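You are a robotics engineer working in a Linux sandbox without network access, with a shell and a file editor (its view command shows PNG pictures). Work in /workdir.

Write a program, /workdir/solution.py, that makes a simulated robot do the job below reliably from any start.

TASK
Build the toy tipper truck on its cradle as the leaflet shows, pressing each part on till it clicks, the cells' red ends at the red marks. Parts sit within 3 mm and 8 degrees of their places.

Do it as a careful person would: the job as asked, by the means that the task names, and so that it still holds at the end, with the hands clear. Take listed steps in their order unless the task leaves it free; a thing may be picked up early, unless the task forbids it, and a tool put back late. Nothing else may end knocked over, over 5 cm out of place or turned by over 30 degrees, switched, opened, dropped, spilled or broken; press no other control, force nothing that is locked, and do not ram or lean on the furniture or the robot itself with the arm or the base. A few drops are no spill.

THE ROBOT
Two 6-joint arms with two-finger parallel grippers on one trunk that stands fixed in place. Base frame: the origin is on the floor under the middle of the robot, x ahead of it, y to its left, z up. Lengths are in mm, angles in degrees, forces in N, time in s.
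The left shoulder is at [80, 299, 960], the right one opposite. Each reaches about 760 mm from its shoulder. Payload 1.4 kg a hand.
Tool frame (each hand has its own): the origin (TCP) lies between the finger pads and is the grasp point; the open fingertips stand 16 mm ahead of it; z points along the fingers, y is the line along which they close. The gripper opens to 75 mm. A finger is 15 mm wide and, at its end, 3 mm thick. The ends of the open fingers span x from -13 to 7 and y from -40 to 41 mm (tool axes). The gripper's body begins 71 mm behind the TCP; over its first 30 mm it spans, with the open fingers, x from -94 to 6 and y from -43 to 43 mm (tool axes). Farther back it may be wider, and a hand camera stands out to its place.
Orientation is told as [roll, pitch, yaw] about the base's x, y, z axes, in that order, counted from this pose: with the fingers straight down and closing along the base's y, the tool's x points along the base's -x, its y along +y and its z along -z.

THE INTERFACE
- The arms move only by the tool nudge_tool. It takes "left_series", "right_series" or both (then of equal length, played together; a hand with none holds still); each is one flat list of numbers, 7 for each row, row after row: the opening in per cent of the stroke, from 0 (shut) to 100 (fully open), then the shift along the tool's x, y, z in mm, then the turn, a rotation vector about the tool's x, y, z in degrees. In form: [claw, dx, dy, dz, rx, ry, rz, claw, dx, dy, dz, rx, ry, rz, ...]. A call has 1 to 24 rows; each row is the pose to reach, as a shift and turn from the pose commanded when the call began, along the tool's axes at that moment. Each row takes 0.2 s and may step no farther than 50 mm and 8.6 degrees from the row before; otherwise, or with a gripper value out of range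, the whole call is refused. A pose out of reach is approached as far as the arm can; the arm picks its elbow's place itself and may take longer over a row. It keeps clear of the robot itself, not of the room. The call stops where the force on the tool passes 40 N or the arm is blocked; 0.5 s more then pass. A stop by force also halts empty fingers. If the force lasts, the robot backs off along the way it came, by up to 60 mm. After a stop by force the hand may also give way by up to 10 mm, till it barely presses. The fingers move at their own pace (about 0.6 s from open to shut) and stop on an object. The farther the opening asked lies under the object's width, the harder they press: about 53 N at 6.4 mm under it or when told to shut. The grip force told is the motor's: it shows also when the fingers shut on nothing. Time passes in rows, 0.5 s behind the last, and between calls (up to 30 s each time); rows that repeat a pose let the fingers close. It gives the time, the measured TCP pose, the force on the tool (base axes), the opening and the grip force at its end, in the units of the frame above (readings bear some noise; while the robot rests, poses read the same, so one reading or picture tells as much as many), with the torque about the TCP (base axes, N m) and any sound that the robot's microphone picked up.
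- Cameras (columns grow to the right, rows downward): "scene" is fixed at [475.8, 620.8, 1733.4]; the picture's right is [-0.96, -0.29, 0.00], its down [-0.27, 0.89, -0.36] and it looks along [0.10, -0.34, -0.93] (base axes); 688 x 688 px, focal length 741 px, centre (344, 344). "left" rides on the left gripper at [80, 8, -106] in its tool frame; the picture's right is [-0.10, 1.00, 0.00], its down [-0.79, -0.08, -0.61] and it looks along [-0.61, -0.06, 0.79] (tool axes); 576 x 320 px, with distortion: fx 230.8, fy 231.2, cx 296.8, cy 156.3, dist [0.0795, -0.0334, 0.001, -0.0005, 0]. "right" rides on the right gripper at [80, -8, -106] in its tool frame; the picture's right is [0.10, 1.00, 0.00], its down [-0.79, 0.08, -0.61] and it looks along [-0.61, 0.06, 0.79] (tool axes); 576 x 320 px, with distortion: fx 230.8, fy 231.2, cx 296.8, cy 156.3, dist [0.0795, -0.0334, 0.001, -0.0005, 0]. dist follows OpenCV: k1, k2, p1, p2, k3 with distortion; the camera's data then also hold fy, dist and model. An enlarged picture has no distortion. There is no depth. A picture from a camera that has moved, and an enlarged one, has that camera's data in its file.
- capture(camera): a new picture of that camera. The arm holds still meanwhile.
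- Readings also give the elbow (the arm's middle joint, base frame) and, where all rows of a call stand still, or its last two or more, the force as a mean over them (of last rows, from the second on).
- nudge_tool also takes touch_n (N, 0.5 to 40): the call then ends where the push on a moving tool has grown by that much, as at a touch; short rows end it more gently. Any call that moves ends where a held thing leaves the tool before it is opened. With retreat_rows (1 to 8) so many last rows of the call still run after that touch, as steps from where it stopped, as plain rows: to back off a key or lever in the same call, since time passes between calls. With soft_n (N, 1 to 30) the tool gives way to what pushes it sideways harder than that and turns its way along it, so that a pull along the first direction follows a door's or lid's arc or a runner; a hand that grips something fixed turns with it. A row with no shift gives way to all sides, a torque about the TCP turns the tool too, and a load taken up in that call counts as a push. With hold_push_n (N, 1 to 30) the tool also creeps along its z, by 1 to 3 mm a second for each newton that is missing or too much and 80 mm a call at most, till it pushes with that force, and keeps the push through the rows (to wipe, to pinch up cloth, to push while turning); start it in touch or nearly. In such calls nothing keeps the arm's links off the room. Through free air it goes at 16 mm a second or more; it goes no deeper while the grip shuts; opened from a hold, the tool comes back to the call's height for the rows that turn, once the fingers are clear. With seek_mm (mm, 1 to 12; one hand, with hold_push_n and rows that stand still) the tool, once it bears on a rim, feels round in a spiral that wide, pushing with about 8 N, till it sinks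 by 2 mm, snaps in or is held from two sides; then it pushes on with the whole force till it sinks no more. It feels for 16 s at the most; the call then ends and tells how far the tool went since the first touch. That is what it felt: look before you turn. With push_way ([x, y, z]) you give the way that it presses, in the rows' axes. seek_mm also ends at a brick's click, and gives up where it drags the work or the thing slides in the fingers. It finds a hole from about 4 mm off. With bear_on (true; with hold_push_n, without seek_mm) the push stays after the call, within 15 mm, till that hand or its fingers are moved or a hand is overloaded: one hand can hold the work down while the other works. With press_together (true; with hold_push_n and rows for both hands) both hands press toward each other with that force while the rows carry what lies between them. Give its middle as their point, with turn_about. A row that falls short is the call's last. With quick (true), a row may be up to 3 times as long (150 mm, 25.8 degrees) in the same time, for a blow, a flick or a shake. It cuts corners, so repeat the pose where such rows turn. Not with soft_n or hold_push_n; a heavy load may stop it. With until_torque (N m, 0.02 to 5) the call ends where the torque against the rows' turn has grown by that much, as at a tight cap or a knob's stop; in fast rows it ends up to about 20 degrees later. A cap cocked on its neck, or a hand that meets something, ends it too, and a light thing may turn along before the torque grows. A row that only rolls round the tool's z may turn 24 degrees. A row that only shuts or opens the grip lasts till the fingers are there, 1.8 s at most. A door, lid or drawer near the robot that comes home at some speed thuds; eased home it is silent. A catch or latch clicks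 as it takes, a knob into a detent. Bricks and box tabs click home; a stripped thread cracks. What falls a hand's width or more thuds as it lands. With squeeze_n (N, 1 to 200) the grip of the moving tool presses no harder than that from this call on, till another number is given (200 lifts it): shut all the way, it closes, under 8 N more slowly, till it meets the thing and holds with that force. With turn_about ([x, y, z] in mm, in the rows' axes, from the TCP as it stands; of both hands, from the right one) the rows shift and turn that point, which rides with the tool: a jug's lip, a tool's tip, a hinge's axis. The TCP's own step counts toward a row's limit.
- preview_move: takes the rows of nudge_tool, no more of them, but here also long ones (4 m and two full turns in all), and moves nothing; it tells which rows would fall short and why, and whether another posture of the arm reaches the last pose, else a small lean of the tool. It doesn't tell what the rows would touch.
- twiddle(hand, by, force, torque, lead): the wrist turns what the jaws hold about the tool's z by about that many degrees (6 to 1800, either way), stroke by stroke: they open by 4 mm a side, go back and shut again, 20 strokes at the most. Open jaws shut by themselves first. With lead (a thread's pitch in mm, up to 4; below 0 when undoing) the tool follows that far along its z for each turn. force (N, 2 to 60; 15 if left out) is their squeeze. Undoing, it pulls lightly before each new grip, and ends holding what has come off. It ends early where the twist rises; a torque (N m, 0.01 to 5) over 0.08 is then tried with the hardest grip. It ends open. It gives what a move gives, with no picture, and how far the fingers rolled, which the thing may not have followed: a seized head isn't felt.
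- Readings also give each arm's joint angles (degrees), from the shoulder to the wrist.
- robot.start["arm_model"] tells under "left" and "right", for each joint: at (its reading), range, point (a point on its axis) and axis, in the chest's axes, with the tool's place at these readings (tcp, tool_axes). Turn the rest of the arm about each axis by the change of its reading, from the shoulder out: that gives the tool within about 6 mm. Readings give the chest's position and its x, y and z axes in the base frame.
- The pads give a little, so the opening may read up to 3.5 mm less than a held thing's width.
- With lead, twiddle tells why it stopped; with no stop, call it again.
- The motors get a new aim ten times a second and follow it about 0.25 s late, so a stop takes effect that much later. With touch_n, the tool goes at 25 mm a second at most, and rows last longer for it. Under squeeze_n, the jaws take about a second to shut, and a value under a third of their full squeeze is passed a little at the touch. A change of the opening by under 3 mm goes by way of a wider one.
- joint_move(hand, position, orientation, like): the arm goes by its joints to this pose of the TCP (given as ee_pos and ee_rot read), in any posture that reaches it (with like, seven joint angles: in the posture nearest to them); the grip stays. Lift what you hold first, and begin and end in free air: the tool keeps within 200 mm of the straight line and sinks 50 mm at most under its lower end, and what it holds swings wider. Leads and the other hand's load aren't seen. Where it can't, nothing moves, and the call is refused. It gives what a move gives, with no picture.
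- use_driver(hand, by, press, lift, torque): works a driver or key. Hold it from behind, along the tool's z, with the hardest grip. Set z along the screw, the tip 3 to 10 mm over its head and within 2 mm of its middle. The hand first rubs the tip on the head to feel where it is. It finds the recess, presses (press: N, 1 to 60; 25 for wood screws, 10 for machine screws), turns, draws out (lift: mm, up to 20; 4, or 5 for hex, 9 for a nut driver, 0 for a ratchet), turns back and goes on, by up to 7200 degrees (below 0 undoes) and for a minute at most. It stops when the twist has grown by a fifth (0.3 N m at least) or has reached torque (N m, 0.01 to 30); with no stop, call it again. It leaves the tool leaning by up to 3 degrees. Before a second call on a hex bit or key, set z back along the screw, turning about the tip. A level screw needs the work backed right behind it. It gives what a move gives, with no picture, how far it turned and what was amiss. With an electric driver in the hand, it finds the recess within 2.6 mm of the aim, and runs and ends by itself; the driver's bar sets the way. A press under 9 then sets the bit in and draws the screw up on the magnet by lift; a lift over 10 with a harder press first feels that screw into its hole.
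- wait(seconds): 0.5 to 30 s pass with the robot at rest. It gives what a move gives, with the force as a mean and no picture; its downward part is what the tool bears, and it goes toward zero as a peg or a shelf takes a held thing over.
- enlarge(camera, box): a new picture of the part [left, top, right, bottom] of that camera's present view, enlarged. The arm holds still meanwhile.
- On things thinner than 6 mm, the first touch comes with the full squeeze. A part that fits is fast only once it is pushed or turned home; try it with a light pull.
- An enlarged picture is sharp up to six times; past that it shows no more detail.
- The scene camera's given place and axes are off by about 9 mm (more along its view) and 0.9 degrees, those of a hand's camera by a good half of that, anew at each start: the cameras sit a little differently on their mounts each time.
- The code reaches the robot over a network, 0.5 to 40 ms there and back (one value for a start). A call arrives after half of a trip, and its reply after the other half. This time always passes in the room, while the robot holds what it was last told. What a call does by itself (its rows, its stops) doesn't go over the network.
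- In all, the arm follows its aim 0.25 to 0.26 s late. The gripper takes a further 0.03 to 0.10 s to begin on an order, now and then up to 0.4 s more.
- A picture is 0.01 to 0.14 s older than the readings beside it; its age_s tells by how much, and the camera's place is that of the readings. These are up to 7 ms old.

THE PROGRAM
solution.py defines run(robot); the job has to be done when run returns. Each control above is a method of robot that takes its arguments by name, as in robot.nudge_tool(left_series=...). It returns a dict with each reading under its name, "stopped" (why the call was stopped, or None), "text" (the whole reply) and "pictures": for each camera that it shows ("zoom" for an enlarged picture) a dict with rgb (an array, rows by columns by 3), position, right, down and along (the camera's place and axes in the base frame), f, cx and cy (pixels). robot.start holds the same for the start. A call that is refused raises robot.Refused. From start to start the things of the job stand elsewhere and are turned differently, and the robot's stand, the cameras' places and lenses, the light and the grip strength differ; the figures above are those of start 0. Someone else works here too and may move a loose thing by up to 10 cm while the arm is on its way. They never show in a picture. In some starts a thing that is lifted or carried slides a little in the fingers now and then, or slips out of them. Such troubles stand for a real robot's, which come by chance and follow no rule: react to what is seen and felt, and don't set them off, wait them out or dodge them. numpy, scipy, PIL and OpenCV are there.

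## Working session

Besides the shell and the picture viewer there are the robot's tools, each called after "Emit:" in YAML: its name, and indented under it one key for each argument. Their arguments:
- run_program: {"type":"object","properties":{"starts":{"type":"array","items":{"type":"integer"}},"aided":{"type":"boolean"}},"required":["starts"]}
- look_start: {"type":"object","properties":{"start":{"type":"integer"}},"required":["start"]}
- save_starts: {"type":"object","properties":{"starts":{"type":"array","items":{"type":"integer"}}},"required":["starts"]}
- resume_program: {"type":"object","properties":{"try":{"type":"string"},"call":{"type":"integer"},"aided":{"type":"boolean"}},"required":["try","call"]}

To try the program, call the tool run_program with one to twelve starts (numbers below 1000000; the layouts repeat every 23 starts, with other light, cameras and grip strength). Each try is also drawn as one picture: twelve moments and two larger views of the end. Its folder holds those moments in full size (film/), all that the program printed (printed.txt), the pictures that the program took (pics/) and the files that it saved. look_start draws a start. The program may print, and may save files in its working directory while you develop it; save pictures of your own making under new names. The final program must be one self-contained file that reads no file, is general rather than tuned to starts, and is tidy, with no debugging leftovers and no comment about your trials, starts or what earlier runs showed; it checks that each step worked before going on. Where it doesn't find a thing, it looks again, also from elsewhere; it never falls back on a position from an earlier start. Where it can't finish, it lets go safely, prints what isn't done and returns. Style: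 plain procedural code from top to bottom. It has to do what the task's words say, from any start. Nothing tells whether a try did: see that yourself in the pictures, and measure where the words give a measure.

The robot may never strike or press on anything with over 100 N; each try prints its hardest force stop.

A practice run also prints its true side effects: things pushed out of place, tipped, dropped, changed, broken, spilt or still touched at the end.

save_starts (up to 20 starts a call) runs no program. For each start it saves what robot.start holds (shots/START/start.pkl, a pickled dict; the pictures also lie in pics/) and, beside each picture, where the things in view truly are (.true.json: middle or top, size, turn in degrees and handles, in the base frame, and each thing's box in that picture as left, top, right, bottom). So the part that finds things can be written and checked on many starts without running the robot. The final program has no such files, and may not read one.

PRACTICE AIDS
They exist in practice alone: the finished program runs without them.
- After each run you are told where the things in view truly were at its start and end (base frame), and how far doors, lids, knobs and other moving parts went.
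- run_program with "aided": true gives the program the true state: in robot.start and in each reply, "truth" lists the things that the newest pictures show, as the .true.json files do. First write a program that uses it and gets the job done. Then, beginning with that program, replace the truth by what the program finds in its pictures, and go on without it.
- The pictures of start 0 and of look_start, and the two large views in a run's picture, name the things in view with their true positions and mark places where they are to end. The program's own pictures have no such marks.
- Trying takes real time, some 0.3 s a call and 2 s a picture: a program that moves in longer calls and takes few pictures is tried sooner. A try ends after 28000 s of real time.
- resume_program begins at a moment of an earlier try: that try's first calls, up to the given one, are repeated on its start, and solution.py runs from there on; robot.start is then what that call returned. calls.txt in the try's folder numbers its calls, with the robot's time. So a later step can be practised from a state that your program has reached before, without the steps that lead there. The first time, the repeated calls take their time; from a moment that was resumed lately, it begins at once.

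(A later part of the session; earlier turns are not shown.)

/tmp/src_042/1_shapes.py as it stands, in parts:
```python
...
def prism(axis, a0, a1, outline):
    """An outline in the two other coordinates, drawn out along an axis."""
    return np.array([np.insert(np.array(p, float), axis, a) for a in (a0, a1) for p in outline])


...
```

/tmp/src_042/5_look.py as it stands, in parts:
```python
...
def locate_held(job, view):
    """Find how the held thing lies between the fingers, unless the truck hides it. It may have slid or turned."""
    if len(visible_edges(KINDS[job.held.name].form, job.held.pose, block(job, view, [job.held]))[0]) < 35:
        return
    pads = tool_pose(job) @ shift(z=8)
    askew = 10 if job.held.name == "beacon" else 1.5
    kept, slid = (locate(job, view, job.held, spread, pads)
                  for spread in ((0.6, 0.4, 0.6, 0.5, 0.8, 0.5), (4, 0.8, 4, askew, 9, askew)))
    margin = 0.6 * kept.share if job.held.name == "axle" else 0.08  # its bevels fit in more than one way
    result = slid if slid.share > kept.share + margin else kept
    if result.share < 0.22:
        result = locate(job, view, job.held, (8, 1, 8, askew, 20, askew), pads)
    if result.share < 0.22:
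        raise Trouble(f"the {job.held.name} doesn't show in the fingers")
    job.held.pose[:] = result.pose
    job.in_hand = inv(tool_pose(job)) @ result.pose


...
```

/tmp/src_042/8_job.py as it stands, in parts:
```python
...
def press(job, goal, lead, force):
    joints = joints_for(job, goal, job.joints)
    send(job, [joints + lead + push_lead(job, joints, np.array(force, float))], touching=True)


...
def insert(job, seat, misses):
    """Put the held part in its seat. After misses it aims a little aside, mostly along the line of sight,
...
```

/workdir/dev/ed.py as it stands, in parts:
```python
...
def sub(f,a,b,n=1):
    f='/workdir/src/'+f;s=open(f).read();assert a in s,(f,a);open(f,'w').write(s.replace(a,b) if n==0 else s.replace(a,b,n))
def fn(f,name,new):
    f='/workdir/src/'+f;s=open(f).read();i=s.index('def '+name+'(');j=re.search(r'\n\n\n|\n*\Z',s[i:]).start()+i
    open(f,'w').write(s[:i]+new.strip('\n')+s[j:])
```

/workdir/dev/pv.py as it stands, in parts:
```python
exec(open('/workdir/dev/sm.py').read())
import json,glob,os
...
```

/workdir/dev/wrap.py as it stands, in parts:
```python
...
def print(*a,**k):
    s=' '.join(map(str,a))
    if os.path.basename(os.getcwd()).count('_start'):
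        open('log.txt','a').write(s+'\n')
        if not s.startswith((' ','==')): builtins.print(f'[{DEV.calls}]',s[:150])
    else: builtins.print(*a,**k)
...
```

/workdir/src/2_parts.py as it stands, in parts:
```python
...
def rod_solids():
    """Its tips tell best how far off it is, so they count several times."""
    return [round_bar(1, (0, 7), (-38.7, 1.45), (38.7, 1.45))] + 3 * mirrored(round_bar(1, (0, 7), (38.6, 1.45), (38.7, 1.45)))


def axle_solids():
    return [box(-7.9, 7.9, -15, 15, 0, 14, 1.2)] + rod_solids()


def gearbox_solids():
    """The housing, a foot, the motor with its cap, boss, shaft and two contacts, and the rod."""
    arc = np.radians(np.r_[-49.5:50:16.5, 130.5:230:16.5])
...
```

```bash
cd /workdir; python3 - <<'E'
import sys;sys.path.insert(0,'/workdir/dev')
from ed import *
fn('2_parts.py','axle_solids','''def axle_solids():
    """A block with rounded edges on a rod."""
    arc = np.radians(np.arange(11.25, 360, 22.5))
    circle = np.c_[np.cos(arc), np.sin(arc)]
    return [prism(1, -14.9, 14.9, np.sign(circle) * [6.9, 5.9] + 1.1 * circle + [0, 7])] + rod_solids()
''')
sub('5_look.py','''    margin = 0.6 * kept.share if job.held.name == "axle" else 0.08  # its bevels fit in more than one way
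    result = slid if slid.share > kept.share + margin else kept
''','''    result = slid if slid.share > kept.share + 0.08 else kept
''')
E
for r in 043_start17 043_start37 043_start19 043_start22; do echo "#### $r"; ./lg.sh $r "CK cover1" 400 | sed '/CK wheel4/q' | grep -v "^ spot\|^ changes\|look_over" | sed -e 's/ up \[[^]]*\]//' -e 's/  */ /g' | cut -c1-150 > /tmp/w_$r.txt; wc -l /tmp/w_$r.txt; done; cat /tmp/w_043_start17.txt
```

```text
#### 043_start17
89 /tmp/w_043_start17.txt
#### 043_start37
77 /tmp/w_043_start37.txt
#### 043_start19
43 /tmp/w_043_start19.txt
#### 043_start22
65 /tmp/w_043_start22.txt
== CK cover1 call 328 clock 494.6 real 967
 choose_grip[332] wheel at [188.6 -40.9 27.5] h 1: N [-0. -4. -5.] az 90 tilt 36 lie None 
 grasp[342] True width 42.6 in hand [ 0.2 -0. -2.4 0. 0.3 -0. ] q [ 28.6 31.1 117.8 -3.9 79.8 -15.3] 19s
 offer[356] 12 calls aside [0. 0. 0.] miss [ 0.3 -0.1 1. 0.1 0. 0. ] q [ 10.6 35.7 103.6 8.2 68.5 -30.5] 35s
 go_in[357] off [ 0.2 0.1 -1.1] 
 press[358] F [ 0. 3. -0.3] off [ 0.4 5.6 1.7 0.9 0.3 -0.4] 
 [359] heard: snap
 press[359] F [ 0. 6. -0.6] off [-0.2 1.4 1.2 0.2 -0.2 0. ] 
 press_home[359] clicked True 
== CK wheel1 call 362 clock 542.9 real 1045
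 choose_grip[366] wheel at [187.4 19. 27.5] h -180: N [ 0. -5.5 -5. ] az -90 tilt 46 lie None 
 grasp[378] True width 42.5 in hand [-1.4 0. -0.9 0. 0.5 -0. ] q [ 29.8 38.6 112.5 -18. 77.8 -12.4] 26s
 offer[396] 16 calls aside [0. 0. 0.] miss [-1.2 -0.6 0.6 0.1 0.2 0.2] q [ 5.8 64.8 53.5 20.4 63.9 -33.6] 58s
 go_in[397] off [2.2 4.4 2.2] 
 press[398] F [ 0. -3. -0.3] off [ 1.5 -0.5 4. -0.1 -0.2 -0.2] 
 press[399] F [ 0. -6. -0.6] off [ 0.6 -1.2 6.3 -0.1 -0.4 0.5] 
 press_home[399] clicked False 
 how_far_out[400] 11.0 
 offer[410] 9 calls aside [-0.3 0. 1.2] miss [0.1 0.9 0.3 0.2 0.1 0. ] q [ 5.6 64.6 53.7 20.4 63.9 -33.8] 33s
 go_in[411] off [0.2 2.3 2.4] 
 press[412] F [ 0. -3. -0.3] off [-2.3 -2.5 2.1 -0.1 0.1 0.2] 
 press[413] F [ 0. -6. -0.6] off [-3.5 -0.1 2.9 0.3 0.4 0.3] 
 press_home[413] clicked False 
 how_far_out[414] 7.5 
 offer[421] 6 calls aside [ 0.3 0. -1.2] miss [-0.3 -0.9 -0.1 0.1 0.2 -0.3] q [ 5.8 64.7 54.2 19.4 64.8 -32.5] 21s
 go_in[422] off [0.9 5. 3.6] 
 press[423] F [ 0. -3. -0.3] off [ 0.6 -0.8 5.8 -0.1 -0.1 0.4] 
 press[424] F [ 0. -6. -0.6] off [-0.8 0.8 7.4 0.2 -0. 0.9] 
 press_home[424] clicked False 
 how_far_out[425] 12.3 
 offer[433] 7 calls aside [1.2 0. 0.2] miss [-0.1 -0.2 0.2 -0.1 -0.2 -0.2] q [ 5.9 64. 55.5 18.4 64.8 -32.8] 23s
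 go_in[434] off [0.9 4.5 2.2] 
 press[435] F [ 0. -3. -0.3] off [ 0.6 -1.1 4.1 -0.1 -0. 0.3] 
 press[436] F [ 0. -6. -0.6] off [-0.5 0. 5.7 -0.2 -0.2 0.7] 
 press_home[436] clicked False 
 how_far_out[437] 11.0 
 offer[449] 11 calls aside [-1.2 0. -0.2] miss [ 0.7 -0.7 0.3 -0.1 0. -0.3] q [ 5.6 64.9 53.7 19.5 64.3 -33.1] 41s
 go_in[450] off [-1.4 2.6 1.1] 
 press[451] F [ 0. -3. -0.3] off [-2.9 -1.6 0.7 0.4 0.7 0.1] 
 press[452] F [ 0. -6. -0.6] off [-3.5 0.1 -0.5 0.3 0.7 0.3] 
 press_home[452] clicked False 
 how_far_out[453] 9.5 
 offer[475] 21 calls aside [-0.5 0. 2.5] miss [-0.9 0.6 1.2 0.1 0.2 0.2] q [ 5.6 64.2 54.4 19.7 64.3 -33.1] 66s
 go_in[476] off [0. 0.5 0.9] 
 press[477] F [ 0. -3. -0.3] off [-0.8 0.2 0.9 0.1 0.1 -0.2] 
 press[478] F [ 0. -6. -0.6] off [-1.8 -0.5 1.6 0.5 0.4 -0.1] 
 press_home[478] clicked False 
 how_far_out[479] 8.3 
 offer[487] 7 calls aside [ 0.4 0. -2.5] miss [-0.8 -3.3 0.1 -0.4 -0.4 0.2] q [ 6. 64.8 54.6 18.3 64.7 -32.9] 21s
 go_in[488] off [1.6 7.1 3.6] 
 press[489] F [ 0. -3. -0.3] off [ 0.9 -1.7 6.1 0.3 0.2 0.3] 
 press[490] F [ 0. -6. -0.6] off [ 0.1 -0.1 7.3 -0.1 0. 0.6] 
 press_home[490] clicked False 
 how_far_out[491] 12.6 
 go_in[500] off [ 0.8 -0.6 2.2] 
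 press[501] F [ 0. 0. -2.] off [ 0.8 -0.8 1.9 -0.2 0. 0.2] 
 set_down[504] (0, 0) tool N [187.1 25.8 65.6] az 90 tilt 47 40s
 choose_grip[504] wheel at [188.4 19. 27.5] h 180: N [ 0. -5.5 -5. ] az -90 tilt 46 lie None 
 grasp[513] True width 42.9 in hand [-1.5 0. -0.5 0. 0.3 -0. ] q [ 30. 38.6 111.6 -16.3 78.4 -12.1] 16s
 offer[536] 21 calls aside [0. 0. 0.] miss [ 0.3 0. 0.9 0. -0.1 0.1] q [ 5.2 65.5 52. 21.6 62.8 -32.7] 80s
 go_in[537] off [-0.9 0.5 0.6] 
 press[538] F [ 0. -3. -0.3] off [-1.3 -1.6 -0. 0.2 0.2 -0. ] 
 [539] heard: snap
 press[539] F [ 0. -6. -0.6] off [-1.8 -6.2 0.2 -0.6 -0.4 0.4] 
 press_home[539] clicked True 
 [540] heard: pop
 review[545] lost False off [ 0.1 0.8 -0.4 0.4 0. -0. ] 
 [556] heard: snap
 squeeze_on[558] 13 calls clicked True N [-64.2 15.6 89. ] az -179 tilt 51 q [ 17.1 58.8 55.4 32.3 131.6 49.8] 37s
== CK wheel2 call 558 clock 804.4 real 1636
 choose_grip[562] wheel at [268.3 -41. 27.5] h 0: N [-0. -4. -5.] az 90 tilt 32 lie None 
 grasp[572] True width 42.5 in hand [-3.3 0. -1.1 0. 0.1 0. ] q [ 41.1 29.9 117.7 0.6 87. -5.2] 23s
 offer[585] 11 calls aside [0. 0. 0.] miss [-0.2 1.5 0.2 0.1 0.2 -0.2] q [ -0.3 54. 67.9 33.6 66.4 -41.8] 38s
 go_in[586] off [-0.2 -1.7 -0.7] 
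 press[587] F [ 0. 3. -0.3] off [-0.3 1.7 0.3 0.1 0. 0.1] 
 press[588] F [ 0. 6. -0.6] off [ 0.1 -0.3 0.9 -0. -0.4 0.1] 
 press_home[588] clicked False 
 how_far_out[589] 7.4 
 [590] heard: snap
== CK wheel3 call 593 clock 854.3 real 1730
 choose_grip[597] wheel at [266.7 18.8 27.5] h -179: N [ 0. -3. -5.] az -90 tilt 28 lie None 
 grasp[608] True width 42.8 in hand [-0. 0. -1.2 0. -0. 0. ] q [41.6 42.7 93.4 14. 87.5 -4.7] 25s
 offer[626] 16 calls aside [0. 0. 0.] miss [-0.2 0.9 1.3 0.2 0.1 0.1] q [ 21.7 57.5 61.5 30.4 86.2 -26.8] 54s
 go_in[627] off [-0.4 1.3 2.9] 
 press[628] F [ 0. -3. -0.3] off [-0.6 -7.5 2.7 -1.1 -0. 0.4] 
 [629] heard: snap
 press[629] F [ 0. -6. -0.6] off [-0.5 -3.2 2.9 -0.6 -0. -0.3] 
 press_home[629] clicked True 
== CK wheel4 call 632 clock 911.8 real 1835
```

```bash
cd /workdir; cat /tmp/w_043_start37.txt | cut -c1-110; grep -v "choose_grip\|grasp\|heard" /tmp/w_043_start19.txt /tmp/w_043_start22.txt -h | cut -c1-100
```

```text
== CK cover1 call 306 clock 457.5 real 890
 choose_grip[312] wheel at [188.8 -41.1 27.5] h 1: N [-0. -4. -5.] az 90 tilt 36 lie None 
 grasp[324] True width 42.7 in hand [-0.5 -0. -2.9 0. -0.4 -0. ] q [ 20.4 30.8 115.7 48.4 124.3 116.8] 24s
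 offer[336] 10 calls aside [0. 0. 0.] miss [ 0.5 1.3 0.5 0. -0.1 -0.1] q [ 15.9 52. 71.2 69.1 125.6 111.6] 34s
 go_in[337] off [ 0.1 -0.6 -0.1] 
 [338] heard: snap
 press[338] F [ 0. 3. -0.3] off [ 1. 7.8 -0.2 1.3 -0.2 -0.1] 
 press_home[338] clicked True 
== CK wheel1 call 341 clock 508.1 real 975
 choose_grip[347] wheel at [188.5 19.6 27.5] h 1: N [-0. -4. -5.] az 90 tilt 36 lie None 
 grasp[354] False width 59.5 14s
 choose_grip[354] wheel at [188.5 17.3 27.5] h -180: N [ 0. 0. -5.] az -90 tilt 20 lie None 
 grasp[363] True width 42.5 in hand [-0.6 -0. -2.6 0. 1.2 0. ] q [ 0.3 23. 124.6 33.7 112.7 92.7] 13s
 offer[389] 24 calls aside [0. 0. 0.] miss [-1.1 -0.6 0. 0.2 0. 0.1] q [ -3.9 65.3 43.7 60.4 109.8 87.7] 90s
 go_in[390] off [ 1.1 0.9 -0.7] 
 press[391] F [ 0. -3. -0.3] off [ 0.4 -1.4 -1.2 -0.4 0.1 -0.3] 
 press[392] F [ 0. -6. -0.6] off [-0.3 -0.8 -1.1 -0.5 0.3 -0.2] 
 press_home[392] clicked False 
 how_far_out[393] 7.9 
 [394] heard: snap
== CK wheel2 call 397 clock 596.8 real 1130
 choose_grip[403] wheel at [268.6 -41.1 27.5] h 1: N [ 0. -3. -5.] az -90 tilt 20 lie None 
 grasp[416] True width 42.7 in hand [-1. 0. -1.2 0. -0.6 0. ] q [ 6.6 7.9 145.2 24.9 69.7 -80.1] 30s
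 offer[430] 12 calls aside [0. 0. 0.] miss [ 0.6 2.1 0.4 0.1 -0.1 -0.2] q [ 4.5 59. 56.6 49.3 71.4 -83.2] 40s
 go_in[431] off [-0.1 -0.9 -1.4] 
 press[432] F [ 0. 3. -0.3] off [-1.2 2.3 -1.5 0.5 0.2 -0. ] 
 press[433] F [ 0. 6. -0.6] off [-1.1 0.7 -1.9 0.8 0. 0.1] 
 press_home[433] clicked False 
 how_far_out[434] 8.2 
 offer[440] 5 calls aside [0.2 0. 1.2] miss [-0.8 2. 0.4 -0.2 0.3 -0.4] q [ 4.5 59.2 55.9 49.9 72. -81.6] 18s
 go_in[441] off [ 0.6 0. -1.2] 
 press[442] F [ 0. 3. -0.3] off [ 0.2 0.7 -1.6 0.3 0. 0.2] 
 press[443] F [ 0. 6. -0.6] off [-0. 0.4 -2.1 0.4 0.1 0.3] 
 press_home[443] clicked False 
 how_far_out[444] 7.4 
 offer[464] 19 calls aside [-0.2 0. -1.2] miss [ 0.3 -0.6 0.4 0. -0.2 -0.1] q [ 4.2 59.1 56.9 48.6 71.6 -81.9]
 go_in[465] off [ 0.4 -1. -1.3] 
 press[466] F [ 0. 3. -0.3] off [-0. 1. -1.1 0.1 -0.2 0.2] 
 press[467] F [ 0. 6. -0.6] off [-0.1 0.3 -2.2 0.3 -0.1 0.3] 
 press_home[467] clicked False 
 how_far_out[468] 9.8 
 offer[477] 8 calls aside [-1.2 0. 0.2] miss [-0.5 -0.2 -0.1 -0. 0.2 0.2] q [ 4.2 59.4 55.7 49.6 71.7 -81.3] 2
 go_in[478] off [ 0.1 -1. -0.8] 
 press[479] F [ 0. 3. -0.3] off [ 0.1 1.4 -1.1 0.3 -0.1 0. ] 
 press[480] F [ 0. 6. -0.6] off [ 0.7 0.5 -1. 0.3 -0.2 0.2] 
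 press_home[480] clicked False 
 how_far_out[481] 7.9 
 offer[486] 4 calls aside [ 1.2 0. -0.2] miss [ 0.5 2.8 -0. 0.1 -0.2 -0.1] q [ 4.6 58.7 57.3 48.3 71.7 -81.2] 
 go_in[487] off [-0.4 -1.4 -1.3] 
 press[488] F [ 0. 3. -0.3] off [-0.5 1.1 -2. 0.5 0.1 0.1] 
 press[489] F [ 0. 6. -0.6] off [-0.6 0.5 -1.7 0.7 0. 0. ] 
 press_home[489] clicked False 
 how_far_out[490] 8.6 
 offer[508] 17 calls aside [0.3 0. 2.5] miss [-0.1 0.4 0. -0. 0.2 0.1] q [ 4.4 58.9 56.2 49.6 72. -81.2] 70s
 go_in[509] off [-0.7 -1.2 -0.4] 
 press[510] F [ 0. 3. -0.3] off [-0.1 5.3 -3.2 1. -0.1 -0.4] 
 [511] heard: snap
 press[511] F [ 0. 6. -0.6] off [-0.1 4.2 -2.6 1. -0.1 -0.5] 
 press_home[511] clicked True 
== CK wheel3 call 514 clock 778.4 real 1500
 choose_grip[520] wheel at [267.9 19.5 27.5] h 1: N [-0. -4. -5.] az 90 tilt 28 lie (0, 0) 
 grasp[527] False width 59.9 14s
 choose_grip[527] wheel at [273.1 15.6 27.5] h -179: N [ 0. -3. -5.] az -90 tilt 24 lie None 
 grasp[536] True width 42.5 in hand [-1.5 -0. -1.3 0. 1.5 -0. ] q [ 3.3 8.9 144.8 27.9 117.1 96.5] 17s
 offer[555] 17 calls aside [0. 0. 0.] miss [ 0.6 -0.9 -0.6 -0. -0.4 -0.2] q [ -2.7 34.9 100. 34.2 116.2 89.5] 
 go_in[556] off [ 0.5 0.3 -1. ] 
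 press[557] F [ 0. -3. -0.3] off [ 0.5 -0.5 -1.2 -0.2 0.2 -0.1] 
 press[558] F [ 0. -6. -0.6] off [-0. -0.5 -0.6 -0.3 0.3 -0.3] 
 press_home[558] clicked False 
 how_far_out[559] 8.1 
 offer[576] 16 calls aside [0.4 0. 1.1] miss [-1.2 1.1 -0.3 0.3 -0.1 0. ] q [ -2.8 34.7 100. 34.4 116. 88.3] 6
 go_in[577] off [ 2.3 0.6 -0.9] 
 press[578] F [ 0. -3. -0.3] off [ 1.6 -1.8 -1.7 -0.4 -0.1 -0. ] 
 [579] heard: snap
 press[579] F [ 0. -6. -0.6] off [ 0.4 -7.7 -1.9 -1.1 0.1 0.3] 
 press_home[579] clicked True 
== CK wheel4 call 582 clock 885.5 real 1714
== CK cover1 call 349 clock 499.0 real 988
 offer[377] 11 calls aside [0. 0. 0.] miss [-0.3 0.5 0. 0.5 -0. 0.1] q [ 11.1 37.4 99.9 13.5 70.7 -3
 go_in[378] off [ 0.4 -0.4 -0. ] 
 press[379] F [ 0. 3. -0.3] off [ 0.3 5.9 1.9 1. 0.4 -0.6] 
 press[380] F [ 0. 6. -0.6] off [ 0.1 1.8 2.1 0.7 0.1 -0.2] 
 press_home[380] clicked True 
== CK wheel1 call 383 clock 546.5 real 1059
 offer[415] 12 calls aside [0. 0. 0.] miss [-0. -1.7 0.4 0.1 -0.1 0.1] q [ 5.5 69.1 46.2 24.9 63.4 -
 go_in[416] off [-0.5 0.6 0.1] 
 press[417] F [ 0. -3. -0.3] off [-0.7 -1.1 0.4 0. 0.2 0.1] 
 press[418] F [ 0. -6. -0.6] off [-1. -6.3 0.7 -0.7 0.1 0.2] 
 press[419] F [ 0. -10. -1.] off [-0.8 -4.3 -0.7 -0.8 0.4 -0.1] 
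 press_home[419] clicked False 
 how_far_out[420] 0.4 
== CK wheel2 call 423 clock 599.9 real 1167
 offer[450] 11 calls aside [0. 0. 0.] miss [ 0.3 1.9 -0.7 0.1 -0. 0.1] q [ -0.6 54.2 69. 31.4 65.1 -
 go_in[451] off [-0.6 -1.9 -0.7] 
 press[452] F [ 0. 3. -0.3] off [ 0.1 7.6 0.7 1. 0.1 -0.7] 
 press[453] F [ 0. 6. -0.6] off [-0.1 2.2 1. 0.9 0. -0.7] 
 press_home[453] clicked True 
== CK wheel3 call 456 clock 647.7 real 1253
 offer[487] 11 calls aside [0. 0. 0.] miss [-1. -1.1 0.3 0.1 0.1 0. ] q [ 21.9 60.5 55.6 36.1 87.1 -
 go_in[488] off [-1. 0.8 0.6] 
 press[489] F [ 0. -3. -0.3] off [-0.2 -2.5 0.6 -0.5 -0.3 0. ] 
 press[490] F [ 0. -6. -0.6] off [-0.2 -5.6 0.8 -1.2 -0.3 0. ] 
 press_home[490] clicked True 
== CK wheel4 call 493 clock 698.4 real 1341
== CK cover1 call 571 clock 866.0 real 1729
 offer[598] 11 calls aside [0. 0. 0.] miss [-0.4 1.1 0.3 0.3 0.1 -0. ] q [ 11. 37. 101.2 12.3 71.5 -
 go_in[599] off [ 1. -1.2 -0.3] 
 press[600] F [ 0. 3. -0.3] off [ 0.5 6.2 3.7 1.2 0.6 -0.5] 
 press[601] F [ 0. 6. -0.6] off [0.3 1.5 3. 0.4 0. 0.1] 
 press_home[601] clicked True 
== CK wheel1 call 604 clock 912.7 real 1815
 offer[642] 18 calls aside [0. 0. 0.] miss [-0.4 0.3 0.8 0. 0.1 -0.1] q [ 5.5 68.3 47.8 24. 63.9 -26
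 go_in[643] off [-0. 0.5 0.7] 
 press[644] F [ 0. -3. -0.3] off [-1.1 -0.3 0.3 -0. 0.4 0.3] 
 press[645] F [ 0. -6. -0.6] off [-1.5 -0.5 1. 0.1 0.5 0.4] 
 press_home[645] clicked False 
 how_far_out[646] 7.6 
 offer[668] 21 calls aside [-0.4 0. 1.1] miss [-0.4 0.9 1.7 0.4 0.3 -0. ] q [ 5.4 68.4 47.4 24.6 64.
 go_in[669] off [0.1 0.3 0.1] 
 press[670] F [ 0. -3. -0.3] off [-0. -2.9 0.2 -0.2 -0. 0.1] 
 press[671] F [ 0. -6. -0.6] off [-0.6 -5.1 0. -0.7 -0.3 0.3] 
 press_home[671] clicked True 
== CK wheel2 call 674 clock 1011.8 real 2003
 [693] stopped in row 3 (left hand): the held thing left the tool; the commanded pose is now the mea
wheel: the wheel left the fingers
 make_sure[709] 2.40 [ -62. -103. 8.] 17s
 SEEK[709] wheel lost False at [ -61.9 -102.9 8.2] h -137 47s TRUE []
== CK seek709 call 709 clock 1072.1 real 2094
 go_in[726] off [ 0.8 -1.1 1.1] 
 press[727] F [ 0. 0. -2.] off [ 0.8 -0.9 0.8 -0.2 0.1 -0.2] 
 set_down[730] (90, 0) tool N [ 18.2 -185.6 47.9] az 30 tilt 22 30s
 go_in[757] off [ 0.5 -1.3 1.2] 
 press[758] F [ 0. 0. -2.] off [ 0.1 -2.2 0.8 -0.3 0.1 -0. ] 
 set_down[761] (0, 0) tool N [ 25.3 -178.8 58.5] az -138 tilt 52 44s
 offer[785] 10 calls aside [0. 0. 0.] miss [-0.1 0.5 1.1 0. -0.2 0. ] q [ -0.7 53.7 71.2 28.9 65.3 -
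 go_in[786] off [ 0.6 -1.6 -1.6] 
 press[787] F [ 0. 3. -0.3] off [ 0.1 0.2 -1.4 -0.2 -0.1 -0.1] 
 press[788] F [ 0. 6. -0.6] off [ 0.1 0.4 -0.9 0.1 -0.1 0.1] 
 press_home[788] clicked False 
 how_far_out[789] 7.7 
== CK wheel3 call 793 clock 1198.3 real 2326
 offer[821] 9 calls aside [0. 0. 0.] miss [-1.1 -0.5 -0.1 -0.1 0.1 0.2] q [ 22.2 61.4 53.9 37.3 89.2
 go_in[822] off [-0.2 -0. 1. ] 
 press[823] F [ 0. -3. -0.3] off [ 0. -5.6 1.9 -0.6 0.1 0. ] 
 press[824] F [ 0. -6. -0.6] off [-0.4 -4.6 2.8 -0.5 0.1 -0.5] 
 press_home[824] clicked True 
== CK wheel4 call 827 clock 1244.6 real 2418
```

```bash
cd /workdir; for d in /tmp/src_0*; do echo $d $(grep -h "a_little_low =" $d/8_job.py | cut -c1-90); done; cat > /tmp/ws.py <<'E'
import re,glob,sys,numpy as np
np.set_printoptions(suppress=True,precision=1,linewidth=200)
R=[]
for f in sorted(glob.glob('/workdir/runs/0*/log.txt')):
    run=f.split('/')[-2]
    if int(run[:3])<int(sys.argv[1]): continue
    name=None;cur=None
    for l in open(f):
        m=re.match(r' choose_grip\[\d+\] (\w+)',l)
        if m: name=m[1];n=0
        if name!='wheel': continue
        v=[np.array(x.split(),float) for x in re.findall(r' \[([-\d. ]+)\]',l) if len(x.split())>1]
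        if l.startswith(' offer'): cur=dict(run=run,aside=v[0],miss=v[1],q=v[2],P=[],n=n,out=None,late=False);n+=1
        elif cur and l.startswith(' go_in') and 'go' not in cur: cur['go']=v[0]
        elif cur and l.startswith(' press['): cur['P'].append(v[1]);cur['way']=np.sign(v[0][1])
        elif cur and l.startswith(' press_home'):
            cur['ok']='True' in l
            if cur['P']: R.append(cur)
            last=cur;cur=None
        elif l.startswith(' how_far_out') and R: last['out']=float(l.split()[-1])
        elif 'heard: snap' in l and R and not cur and not last['ok']: last['late']=True
for r in sorted(R,key=lambda r:(r['way'],r['go'][2]+r['aside'][2])):
    p=r['go']+r['aside'];p1=r['P'][0][:3]+r['aside']
    res='OK ' if r['ok'] or (r['out'] or 99)<5 else 'late' if r['late'] else '--'
    print(r['run'],'near' if r['way']>0 else 'far ',f"n{r['n']} q3 {r['q'][2]:4.0f} go x {p[0]:4.1f} z {p[2]:4.1f} short {-p[1]*r['way']:4.1f} | p1 x {p1[0]:4.1f} z {p1[2]:4.1f} adv {p1[1]*r['way']+1.5:4.1f}",res,r['out'] or '')
E
python3 /tmp/ws.py 35
```

```text
/tmp/src_031
/tmp/src_033
/tmp/src_034
/tmp/src_035
/tmp/src_038 a_little_low = [(shift(z=-1.5), (0, 0, 0))] # the hand rises as it sets off toward th
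/tmp/src_039 a_little_low = [(shift(z=-1.5), (0, 0, 0))] # the hand rises as it sets off toward th
/tmp/src_041 a_little_low = [(shift(z=-1.5), (0, 0, 0))] # the hand rises as it sets off toward th
/tmp/src_042 a_little_low = [(shift(z=1.8 build.py dev lg.sh m.sh mont.py pics runs shots sm.sh solution.py src start0 v min(toward[1], 0)), (0, 0, 0))] # the hand rises as itTraceback (most recent call last):
  File "/tmp/ws.py", line 20, in <module>
    elif l.startswith(' how_far_out') and R: last['out']=float(l.split()[-1])
                                                         ~~~~~^^^^^^^^^^^^^^^
ValueError: could not convert string to float: '9s'
```

```bash
cd /workdir; wc -l src/*.py; cat src/0_head.py src/4_arm.py
```

```text
   73 src/0_head.py
   99 src/1_shapes.py
  209 src/2_parts.py
  277 src/3_see.py
  213 src/4_arm.py
  150 src/5_look.py
  275 src/6_plan.py
  279 src/7_survey.py
  390 src/8_job.py
   63 src/9_run.py
 2028 total
"""Builds the toy tipper truck on its cradle, with the arm that is nearer to it.

Lengths are in mm and angles in degrees. Places are told in the cradle's frame: the origin lies on the
table under the cradle's middle, x points to the truck's front, y to the leaflet and z up.
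"""
import re
from contextlib import suppress
from itertools import product
from types import SimpleNamespace

import cv2
import numpy as np
from scipy.spatial import ConvexHull, cKDTree
from scipy.spatial.transform import Rotation

# ---------------------------------------------------------------- poses (4 x 4 matrices)


def shift(x=0.0, y=0.0, z=0.0):
    pose = np.eye(4)
    pose[:3, 3] = x, y, z
    return pose


def turn(x=0.0, y=0.0, z=0.0):
    pose = np.eye(4)
    pose[:3, :3] = Rotation.from_euler("xyz", [x, y, z], degrees=True).as_matrix()
    return pose


def from_axes(origin, *axes):
    pose = shift(*origin)
    pose[:3, :3] = Rotation.from_matrix(np.transpose(axes)).as_matrix()
    return pose


def from_six(six):
    """Pose from a shift and a rotation vector."""
    pose = shift(*six[:3])
    pose[:3, :3] = cv2.Rodrigues(np.radians(np.array(six[3:], float)))[0]
    return pose


def to_six(pose):
    return np.concatenate([pose[..., :3, 3], Rotation.from_matrix(pose[..., :3, :3]).as_rotvec(degrees=True)], -1)


def inv(pose):
    return np.linalg.inv(pose)


def apply(pose, points):
    places = pose[:3, 3] if pose.ndim == 2 else pose[:, None, :3, 3]
    return np.asarray(points, float) @ np.swapaxes(pose[..., :3, :3], -1, -2) + places


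def gap(goal, pose):
    """The shift and the turn that take a pose to a goal, along the axes that both are told in."""
    return np.concatenate([(goal - pose)[..., :3, 3], to_six(goal @ inv(pose))[..., 3:]], -1)


def heading(pose):
    return np.degrees(np.arctan2(pose[1, 0], pose[0, 0]))


def wrap(angle, period=360):
    return (angle + period / 2) % period - period / 2


def length(vector):
    return np.linalg.norm(vector, axis=-1)


# ---------------------------------------------------------------- the arm

JOINTS = [0, 1, 3, 4, 5, 6]
STIFFNESS = np.array([80, 80, 80, 10, 10, 10])  # N m for each radian
SLIDING = np.array([0.2, 0.95, 0.7, 0.55, 0.33, 0.3])  # how far friction holds a moving joint behind its command
STICKING = np.array([0.3, 1.2, 1.25, 0.9, 0.5, 0.45])  # and a resting one
STROKE = 75
BENT = 32  # with the elbow straighter than this, the arm moves coarsely and its readings mislead
DOWN = np.array([0.0, 0, -1])


class Trouble(Exception):
    """A step went otherwise than it should."""


def make_arm(start, side):
    model = start["arm_model"][side]
    chest = np.subtract(start[side + "_ee_pos"], model["tcp"])
    points, axes = np.array(model["point"])[JOINTS] + chest, np.array(model["axis"])[JOINTS]
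    axes /= length(axes)[:, None]
    twists = np.zeros((6, 4, 4))
    twists[:, :3, :3], twists[:, :3, 3] = np.cross(np.eye(3), axes[:, None]), np.cross(points, axes)
    return SimpleNamespace(points=points, axes=axes, twists=twists, at=np.array(model["at"])[JOINTS],
                           limits=np.array(model["range"])[JOINTS].T,
                           tool=from_axes(model["tcp"] + chest, *model["tool_axes"]))


def use_arm(job, side):
    """Work with this arm from now on. How its camera sits on the hand is taken from the start's readings."""
    job.side, job.arm = side, make_arm(job.robot.start, side)
    take_readings(job, job.robot.start)
    job.eye = inv(forward(job.arm, job.joints)[0]) @ make_view(job.robot.start["pictures"][side]).pose
    job.command = job.joints


def shoulder(job):
    return apply(job.base, job.arm.points[0])


def bearing(job, place):
    """The direction from the shoulder to a place."""
    x, y, _ = place - shoulder(job)
    return np.degrees(np.arctan2(y, x))


def forward(arm, joints):
    """Tool poses in the base frame for joint angles, and how the tool shifts and turns with each joint."""
    angles = np.radians(joints - arm.at)[..., None, None]
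    links = np.eye(4) + np.sin(angles) * arm.twists + (1 - np.cos(angles)) * (arm.twists @ arm.twists)
    for k in range(1, 6):
        links[..., k, :, :] = links[..., k - 1, :, :] @ links[..., k, :, :]
    poses = links[..., 5, :, :] @ arm.tool
    axes, points = ((links[..., :3, :3] @ v[..., None])[..., 0] for v in (arm.axes, arm.points))
    levers = poses[..., None, :3, 3] - points - links[..., :3, 3]
    return poses, np.swapaxes(np.concatenate([np.radians(np.cross(axes, levers)), axes], -1), -1, -2)


def solve(arm, goals, joints):
    """Joint angles for tool poses in the base frame, and how far they keep from the joints' ends."""
    weights = np.array([1, 1, 1, 3, 3, 3])
    joints = np.broadcast_to(joints, goals.shape[:-2] + (6,))
    for _ in range(22):
        poses, rates = forward(arm, joints)
        miss, rates = gap(goals, poses) * weights, rates * weights[:, None]
        if length(miss).max() < 0.01:
            break
        across = np.swapaxes(rates, -1, -2)
        step = np.linalg.solve(across @ rates + 0.02 * np.eye(6), across @ miss[..., None])[..., 0]
        joints = joints + step * np.minimum(1, 30 / abs(step).max(-1, keepdims=True).clip(1e-9))
        joints[..., 2], joints[..., 5] = joints[..., 2].clip(18), wrap(joints[..., 5])
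    room = np.minimum(joints - arm.limits[0] - [0, 0, 20, 0, 8, 0], arm.limits[1] - [0, 0, 0, 0, 8, 0] - joints)
    return joints, np.where(length(miss) < 0.1, room.min(-1), -99)


def tool_pose(job, joints=None, errors=None):
    """Where the tool truly is. errors: of the six joint readings, of the base's pose and of the tool's."""
    errors = job.errors if errors is None else errors
    read = forward(job.arm, (job.joints if joints is None else joints) + errors[:6])[0]
    return from_six(errors[6:12]) @ job.base @ read @ from_six(errors[12:])


def reach(job, goals, near=None):
    """The joint readings at which the tool truly has these poses, and the room left in the joints."""
    goals = inv(from_six(job.errors[6:12]) @ job.base) @ goals @ inv(from_six(job.errors[12:]))
    if near is None:
        near = np.tile([0.0, 40, 70, 40, 90, 0], goals.shape[:-2] + (1,))
        outward = goals[..., :3, 3] - 150 * goals[..., :3, 2] - job.arm.points[0]
        near[..., 0] = job.arm.axes[0, 2] * np.degrees(np.arctan2(outward[..., 1], outward[..., 0]))
    joints, room = solve(job.arm, goals, near)
    return joints - job.errors[:6], room


def joints_for(job, goal, near=None):
    joints, room = reach(job, goal, near)
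    if room < -3.5:
        raise Trouble("the hand can't reach there")
    return joints


def take_readings(job, reply):
    told = {key[len(job.side) + 1:]: value for key, value in reply.items() if key.startswith(job.side + "_")}
    read = shift(*told["ee_pos"]) @ turn(*told["ee_rot"]) @ turn(y=180)
    joints = np.array(told["joint angles"])[JOINTS]
    job.joints = solve(job.arm, read, joints)[0] if abs(joints[2] - 14) > 8 else joints
    job.width, job.reply = told["width"], reply


def send(job, commands, touching=False, **options):
    """Play joint commands as rows, with more rows put in where the steps are long."""
    rows = []
    for last, command in zip([job.command] + list(commands), commands):
        step = to_six(inv(forward(job.arm, last)[0]) @ forward(job.arm, command)[0])
        count = int(max(length(step[:3]) / 35, length(step[3:]) / 6.5, abs(command - last).max() / 6)) + 1
        rows += list(np.linspace(last, command, count + 1)[1:].clip(job.arm.limits[0] + 1, job.arm.limits[1] - 1))
    for first in range(0, len(rows), 20):
        part = np.array(rows[first:first + 20])
        steps = to_six(inv(forward(job.arm, job.command)[0]) @ forward(job.arm, part)[0])
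        series = np.c_[np.full(len(part), np.clip(100 * job.opening / STROKE, 0, 100)), steps]
        take_readings(job, job.robot.nudge_tool(**{job.side + "_series": series.ravel().tolist()}, **options))
        job.command = part[-1]
        check_reply(job, touching)


def listen(job, reply):
    """Keep track of whether the part in work has clicked home, and of whether it came off again."""
    for sound in re.findall(r"\b(snap|pop)\b", reply["text"]):
        job.clicked = sound == "snap"


def check_reply(job, touching=False):
    """A lost part is trouble, and so is a stop, unless the hand was meant to touch something."""
    listen(job, job.reply)
    if job.reply["stopped"]:
        job.command = job.joints
    if job.held and ("left the tool" in str(job.reply["stopped"]) or job.width < job.held_width / 3):
        thing, job.held = job.held, None
        thing.pose, thing.lost = tool_pose(job) @ job.in_hand, True
        raise Trouble(f"the {thing.name} left the fingers")
    if job.reply["stopped"] and not touching:
        raise Trouble(job.reply["stopped"])


def jump(job, joints):
    """Go to joint angles through free air. Afterwards the commanded pose is known exactly."""
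    pose = forward(job.arm, joints)[0] @ turn(y=180)
    angles = Rotation.from_matrix(pose[:3, :3]).as_euler("xyz", degrees=True)
    try:
        take_readings(job, job.robot.joint_move(hand=job.side, position=pose[:3, 3].tolist(),
                                                orientation=angles.tolist(), like=np.insert(joints, 2, 0).tolist()))
    except job.robot.Refused:
        return send(job, [joints])
    job.command = joints
    check_reply(job)


def leads(job, path):
    """How far the commands must run ahead of a path for the joints to follow it in spite of friction."""
    lead, result = (job.command - job.joints).clip(-STICKING, STICKING), []
    turned = job.joints
    for joints in path:
        moving = abs(joints - turned) > 0.04
        lead = np.where(moving, np.sign(joints - turned) * SLIDING, lead)
        turned = np.where(moving, joints, turned)
        result.append(lead)
    return np.array(result)


def follow(job, path, **options):
    send(job, path + leads(job, path), **options)


def line(job, start, goal, near, step):
    """Joint angles along the straight way from one tool pose to another, as far as it lies within easy reach."""
    way = to_six(inv(start) @ goal)
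    count = int(max(length(way[:3]), 4 * length(way[3:])) / step) + 1
    joints, room = reach(job, np.array([start @ from_six(way * (k + 1) / count) for k in range(count)]), near)
    if room[-1] < -3.5:
        raise Trouble("the hand can't reach there")
    return joints[(room >= -3.5) & (joints[:, 2] >= min(joints[-1, 2] - 2, BENT))]


def glide(job, goal):
    follow(job, line(job, tool_pose(job), goal, job.joints, 10))


def settle(job, goal, way, across, along):
    """Come to a pose along a way, anew and with a corrected lead till it is met that well across and along it.
    Joints that would stick take a run-up first. Gives the lead of the commands over the joints."""
    path = line(job, shift(*-way * [12, 12, 26]) @ goal, goal, job.joints, 7)
    motion = path[-1] - path[0]
    sense = np.where(abs(motion) > 0.1, np.sign(motion), 1)
    run_up = path[0] - sense * (2.4 * STICKING - abs(motion)).clip(0)
    lead = 0.8 * SLIDING * sense
    for gain, leeway in ((0.6, 1), (0.4, 1.2), (0.3, 1.4), (0.3, 1.8), (0.3, 2.2), (0, 1)):
        send(job, np.vstack([path[0], run_up, run_up, path[0], path]) + lead)
        miss = gap(goal, tool_pose(job))[:3]
        if length(np.cross(miss, way)) < across * leeway and abs(miss @ way) < along * leeway:
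            break
        lead = lead + gain * (path[-1] - job.joints).clip(-STICKING, STICKING)
    return lead


def jaws(job, opening, **options):
    job.opening = opening
    send(job, [job.command], **options)


def push_lead(job, joints, force):
    """How far the commands must run ahead of the soft joints for the tool to push with a force."""
    rates = np.degrees(forward(job.arm, joints)[1][:3]) / 1000
    return np.degrees(rates.T @ job.base[:3, :3].T @ force / STIFFNESS)
```

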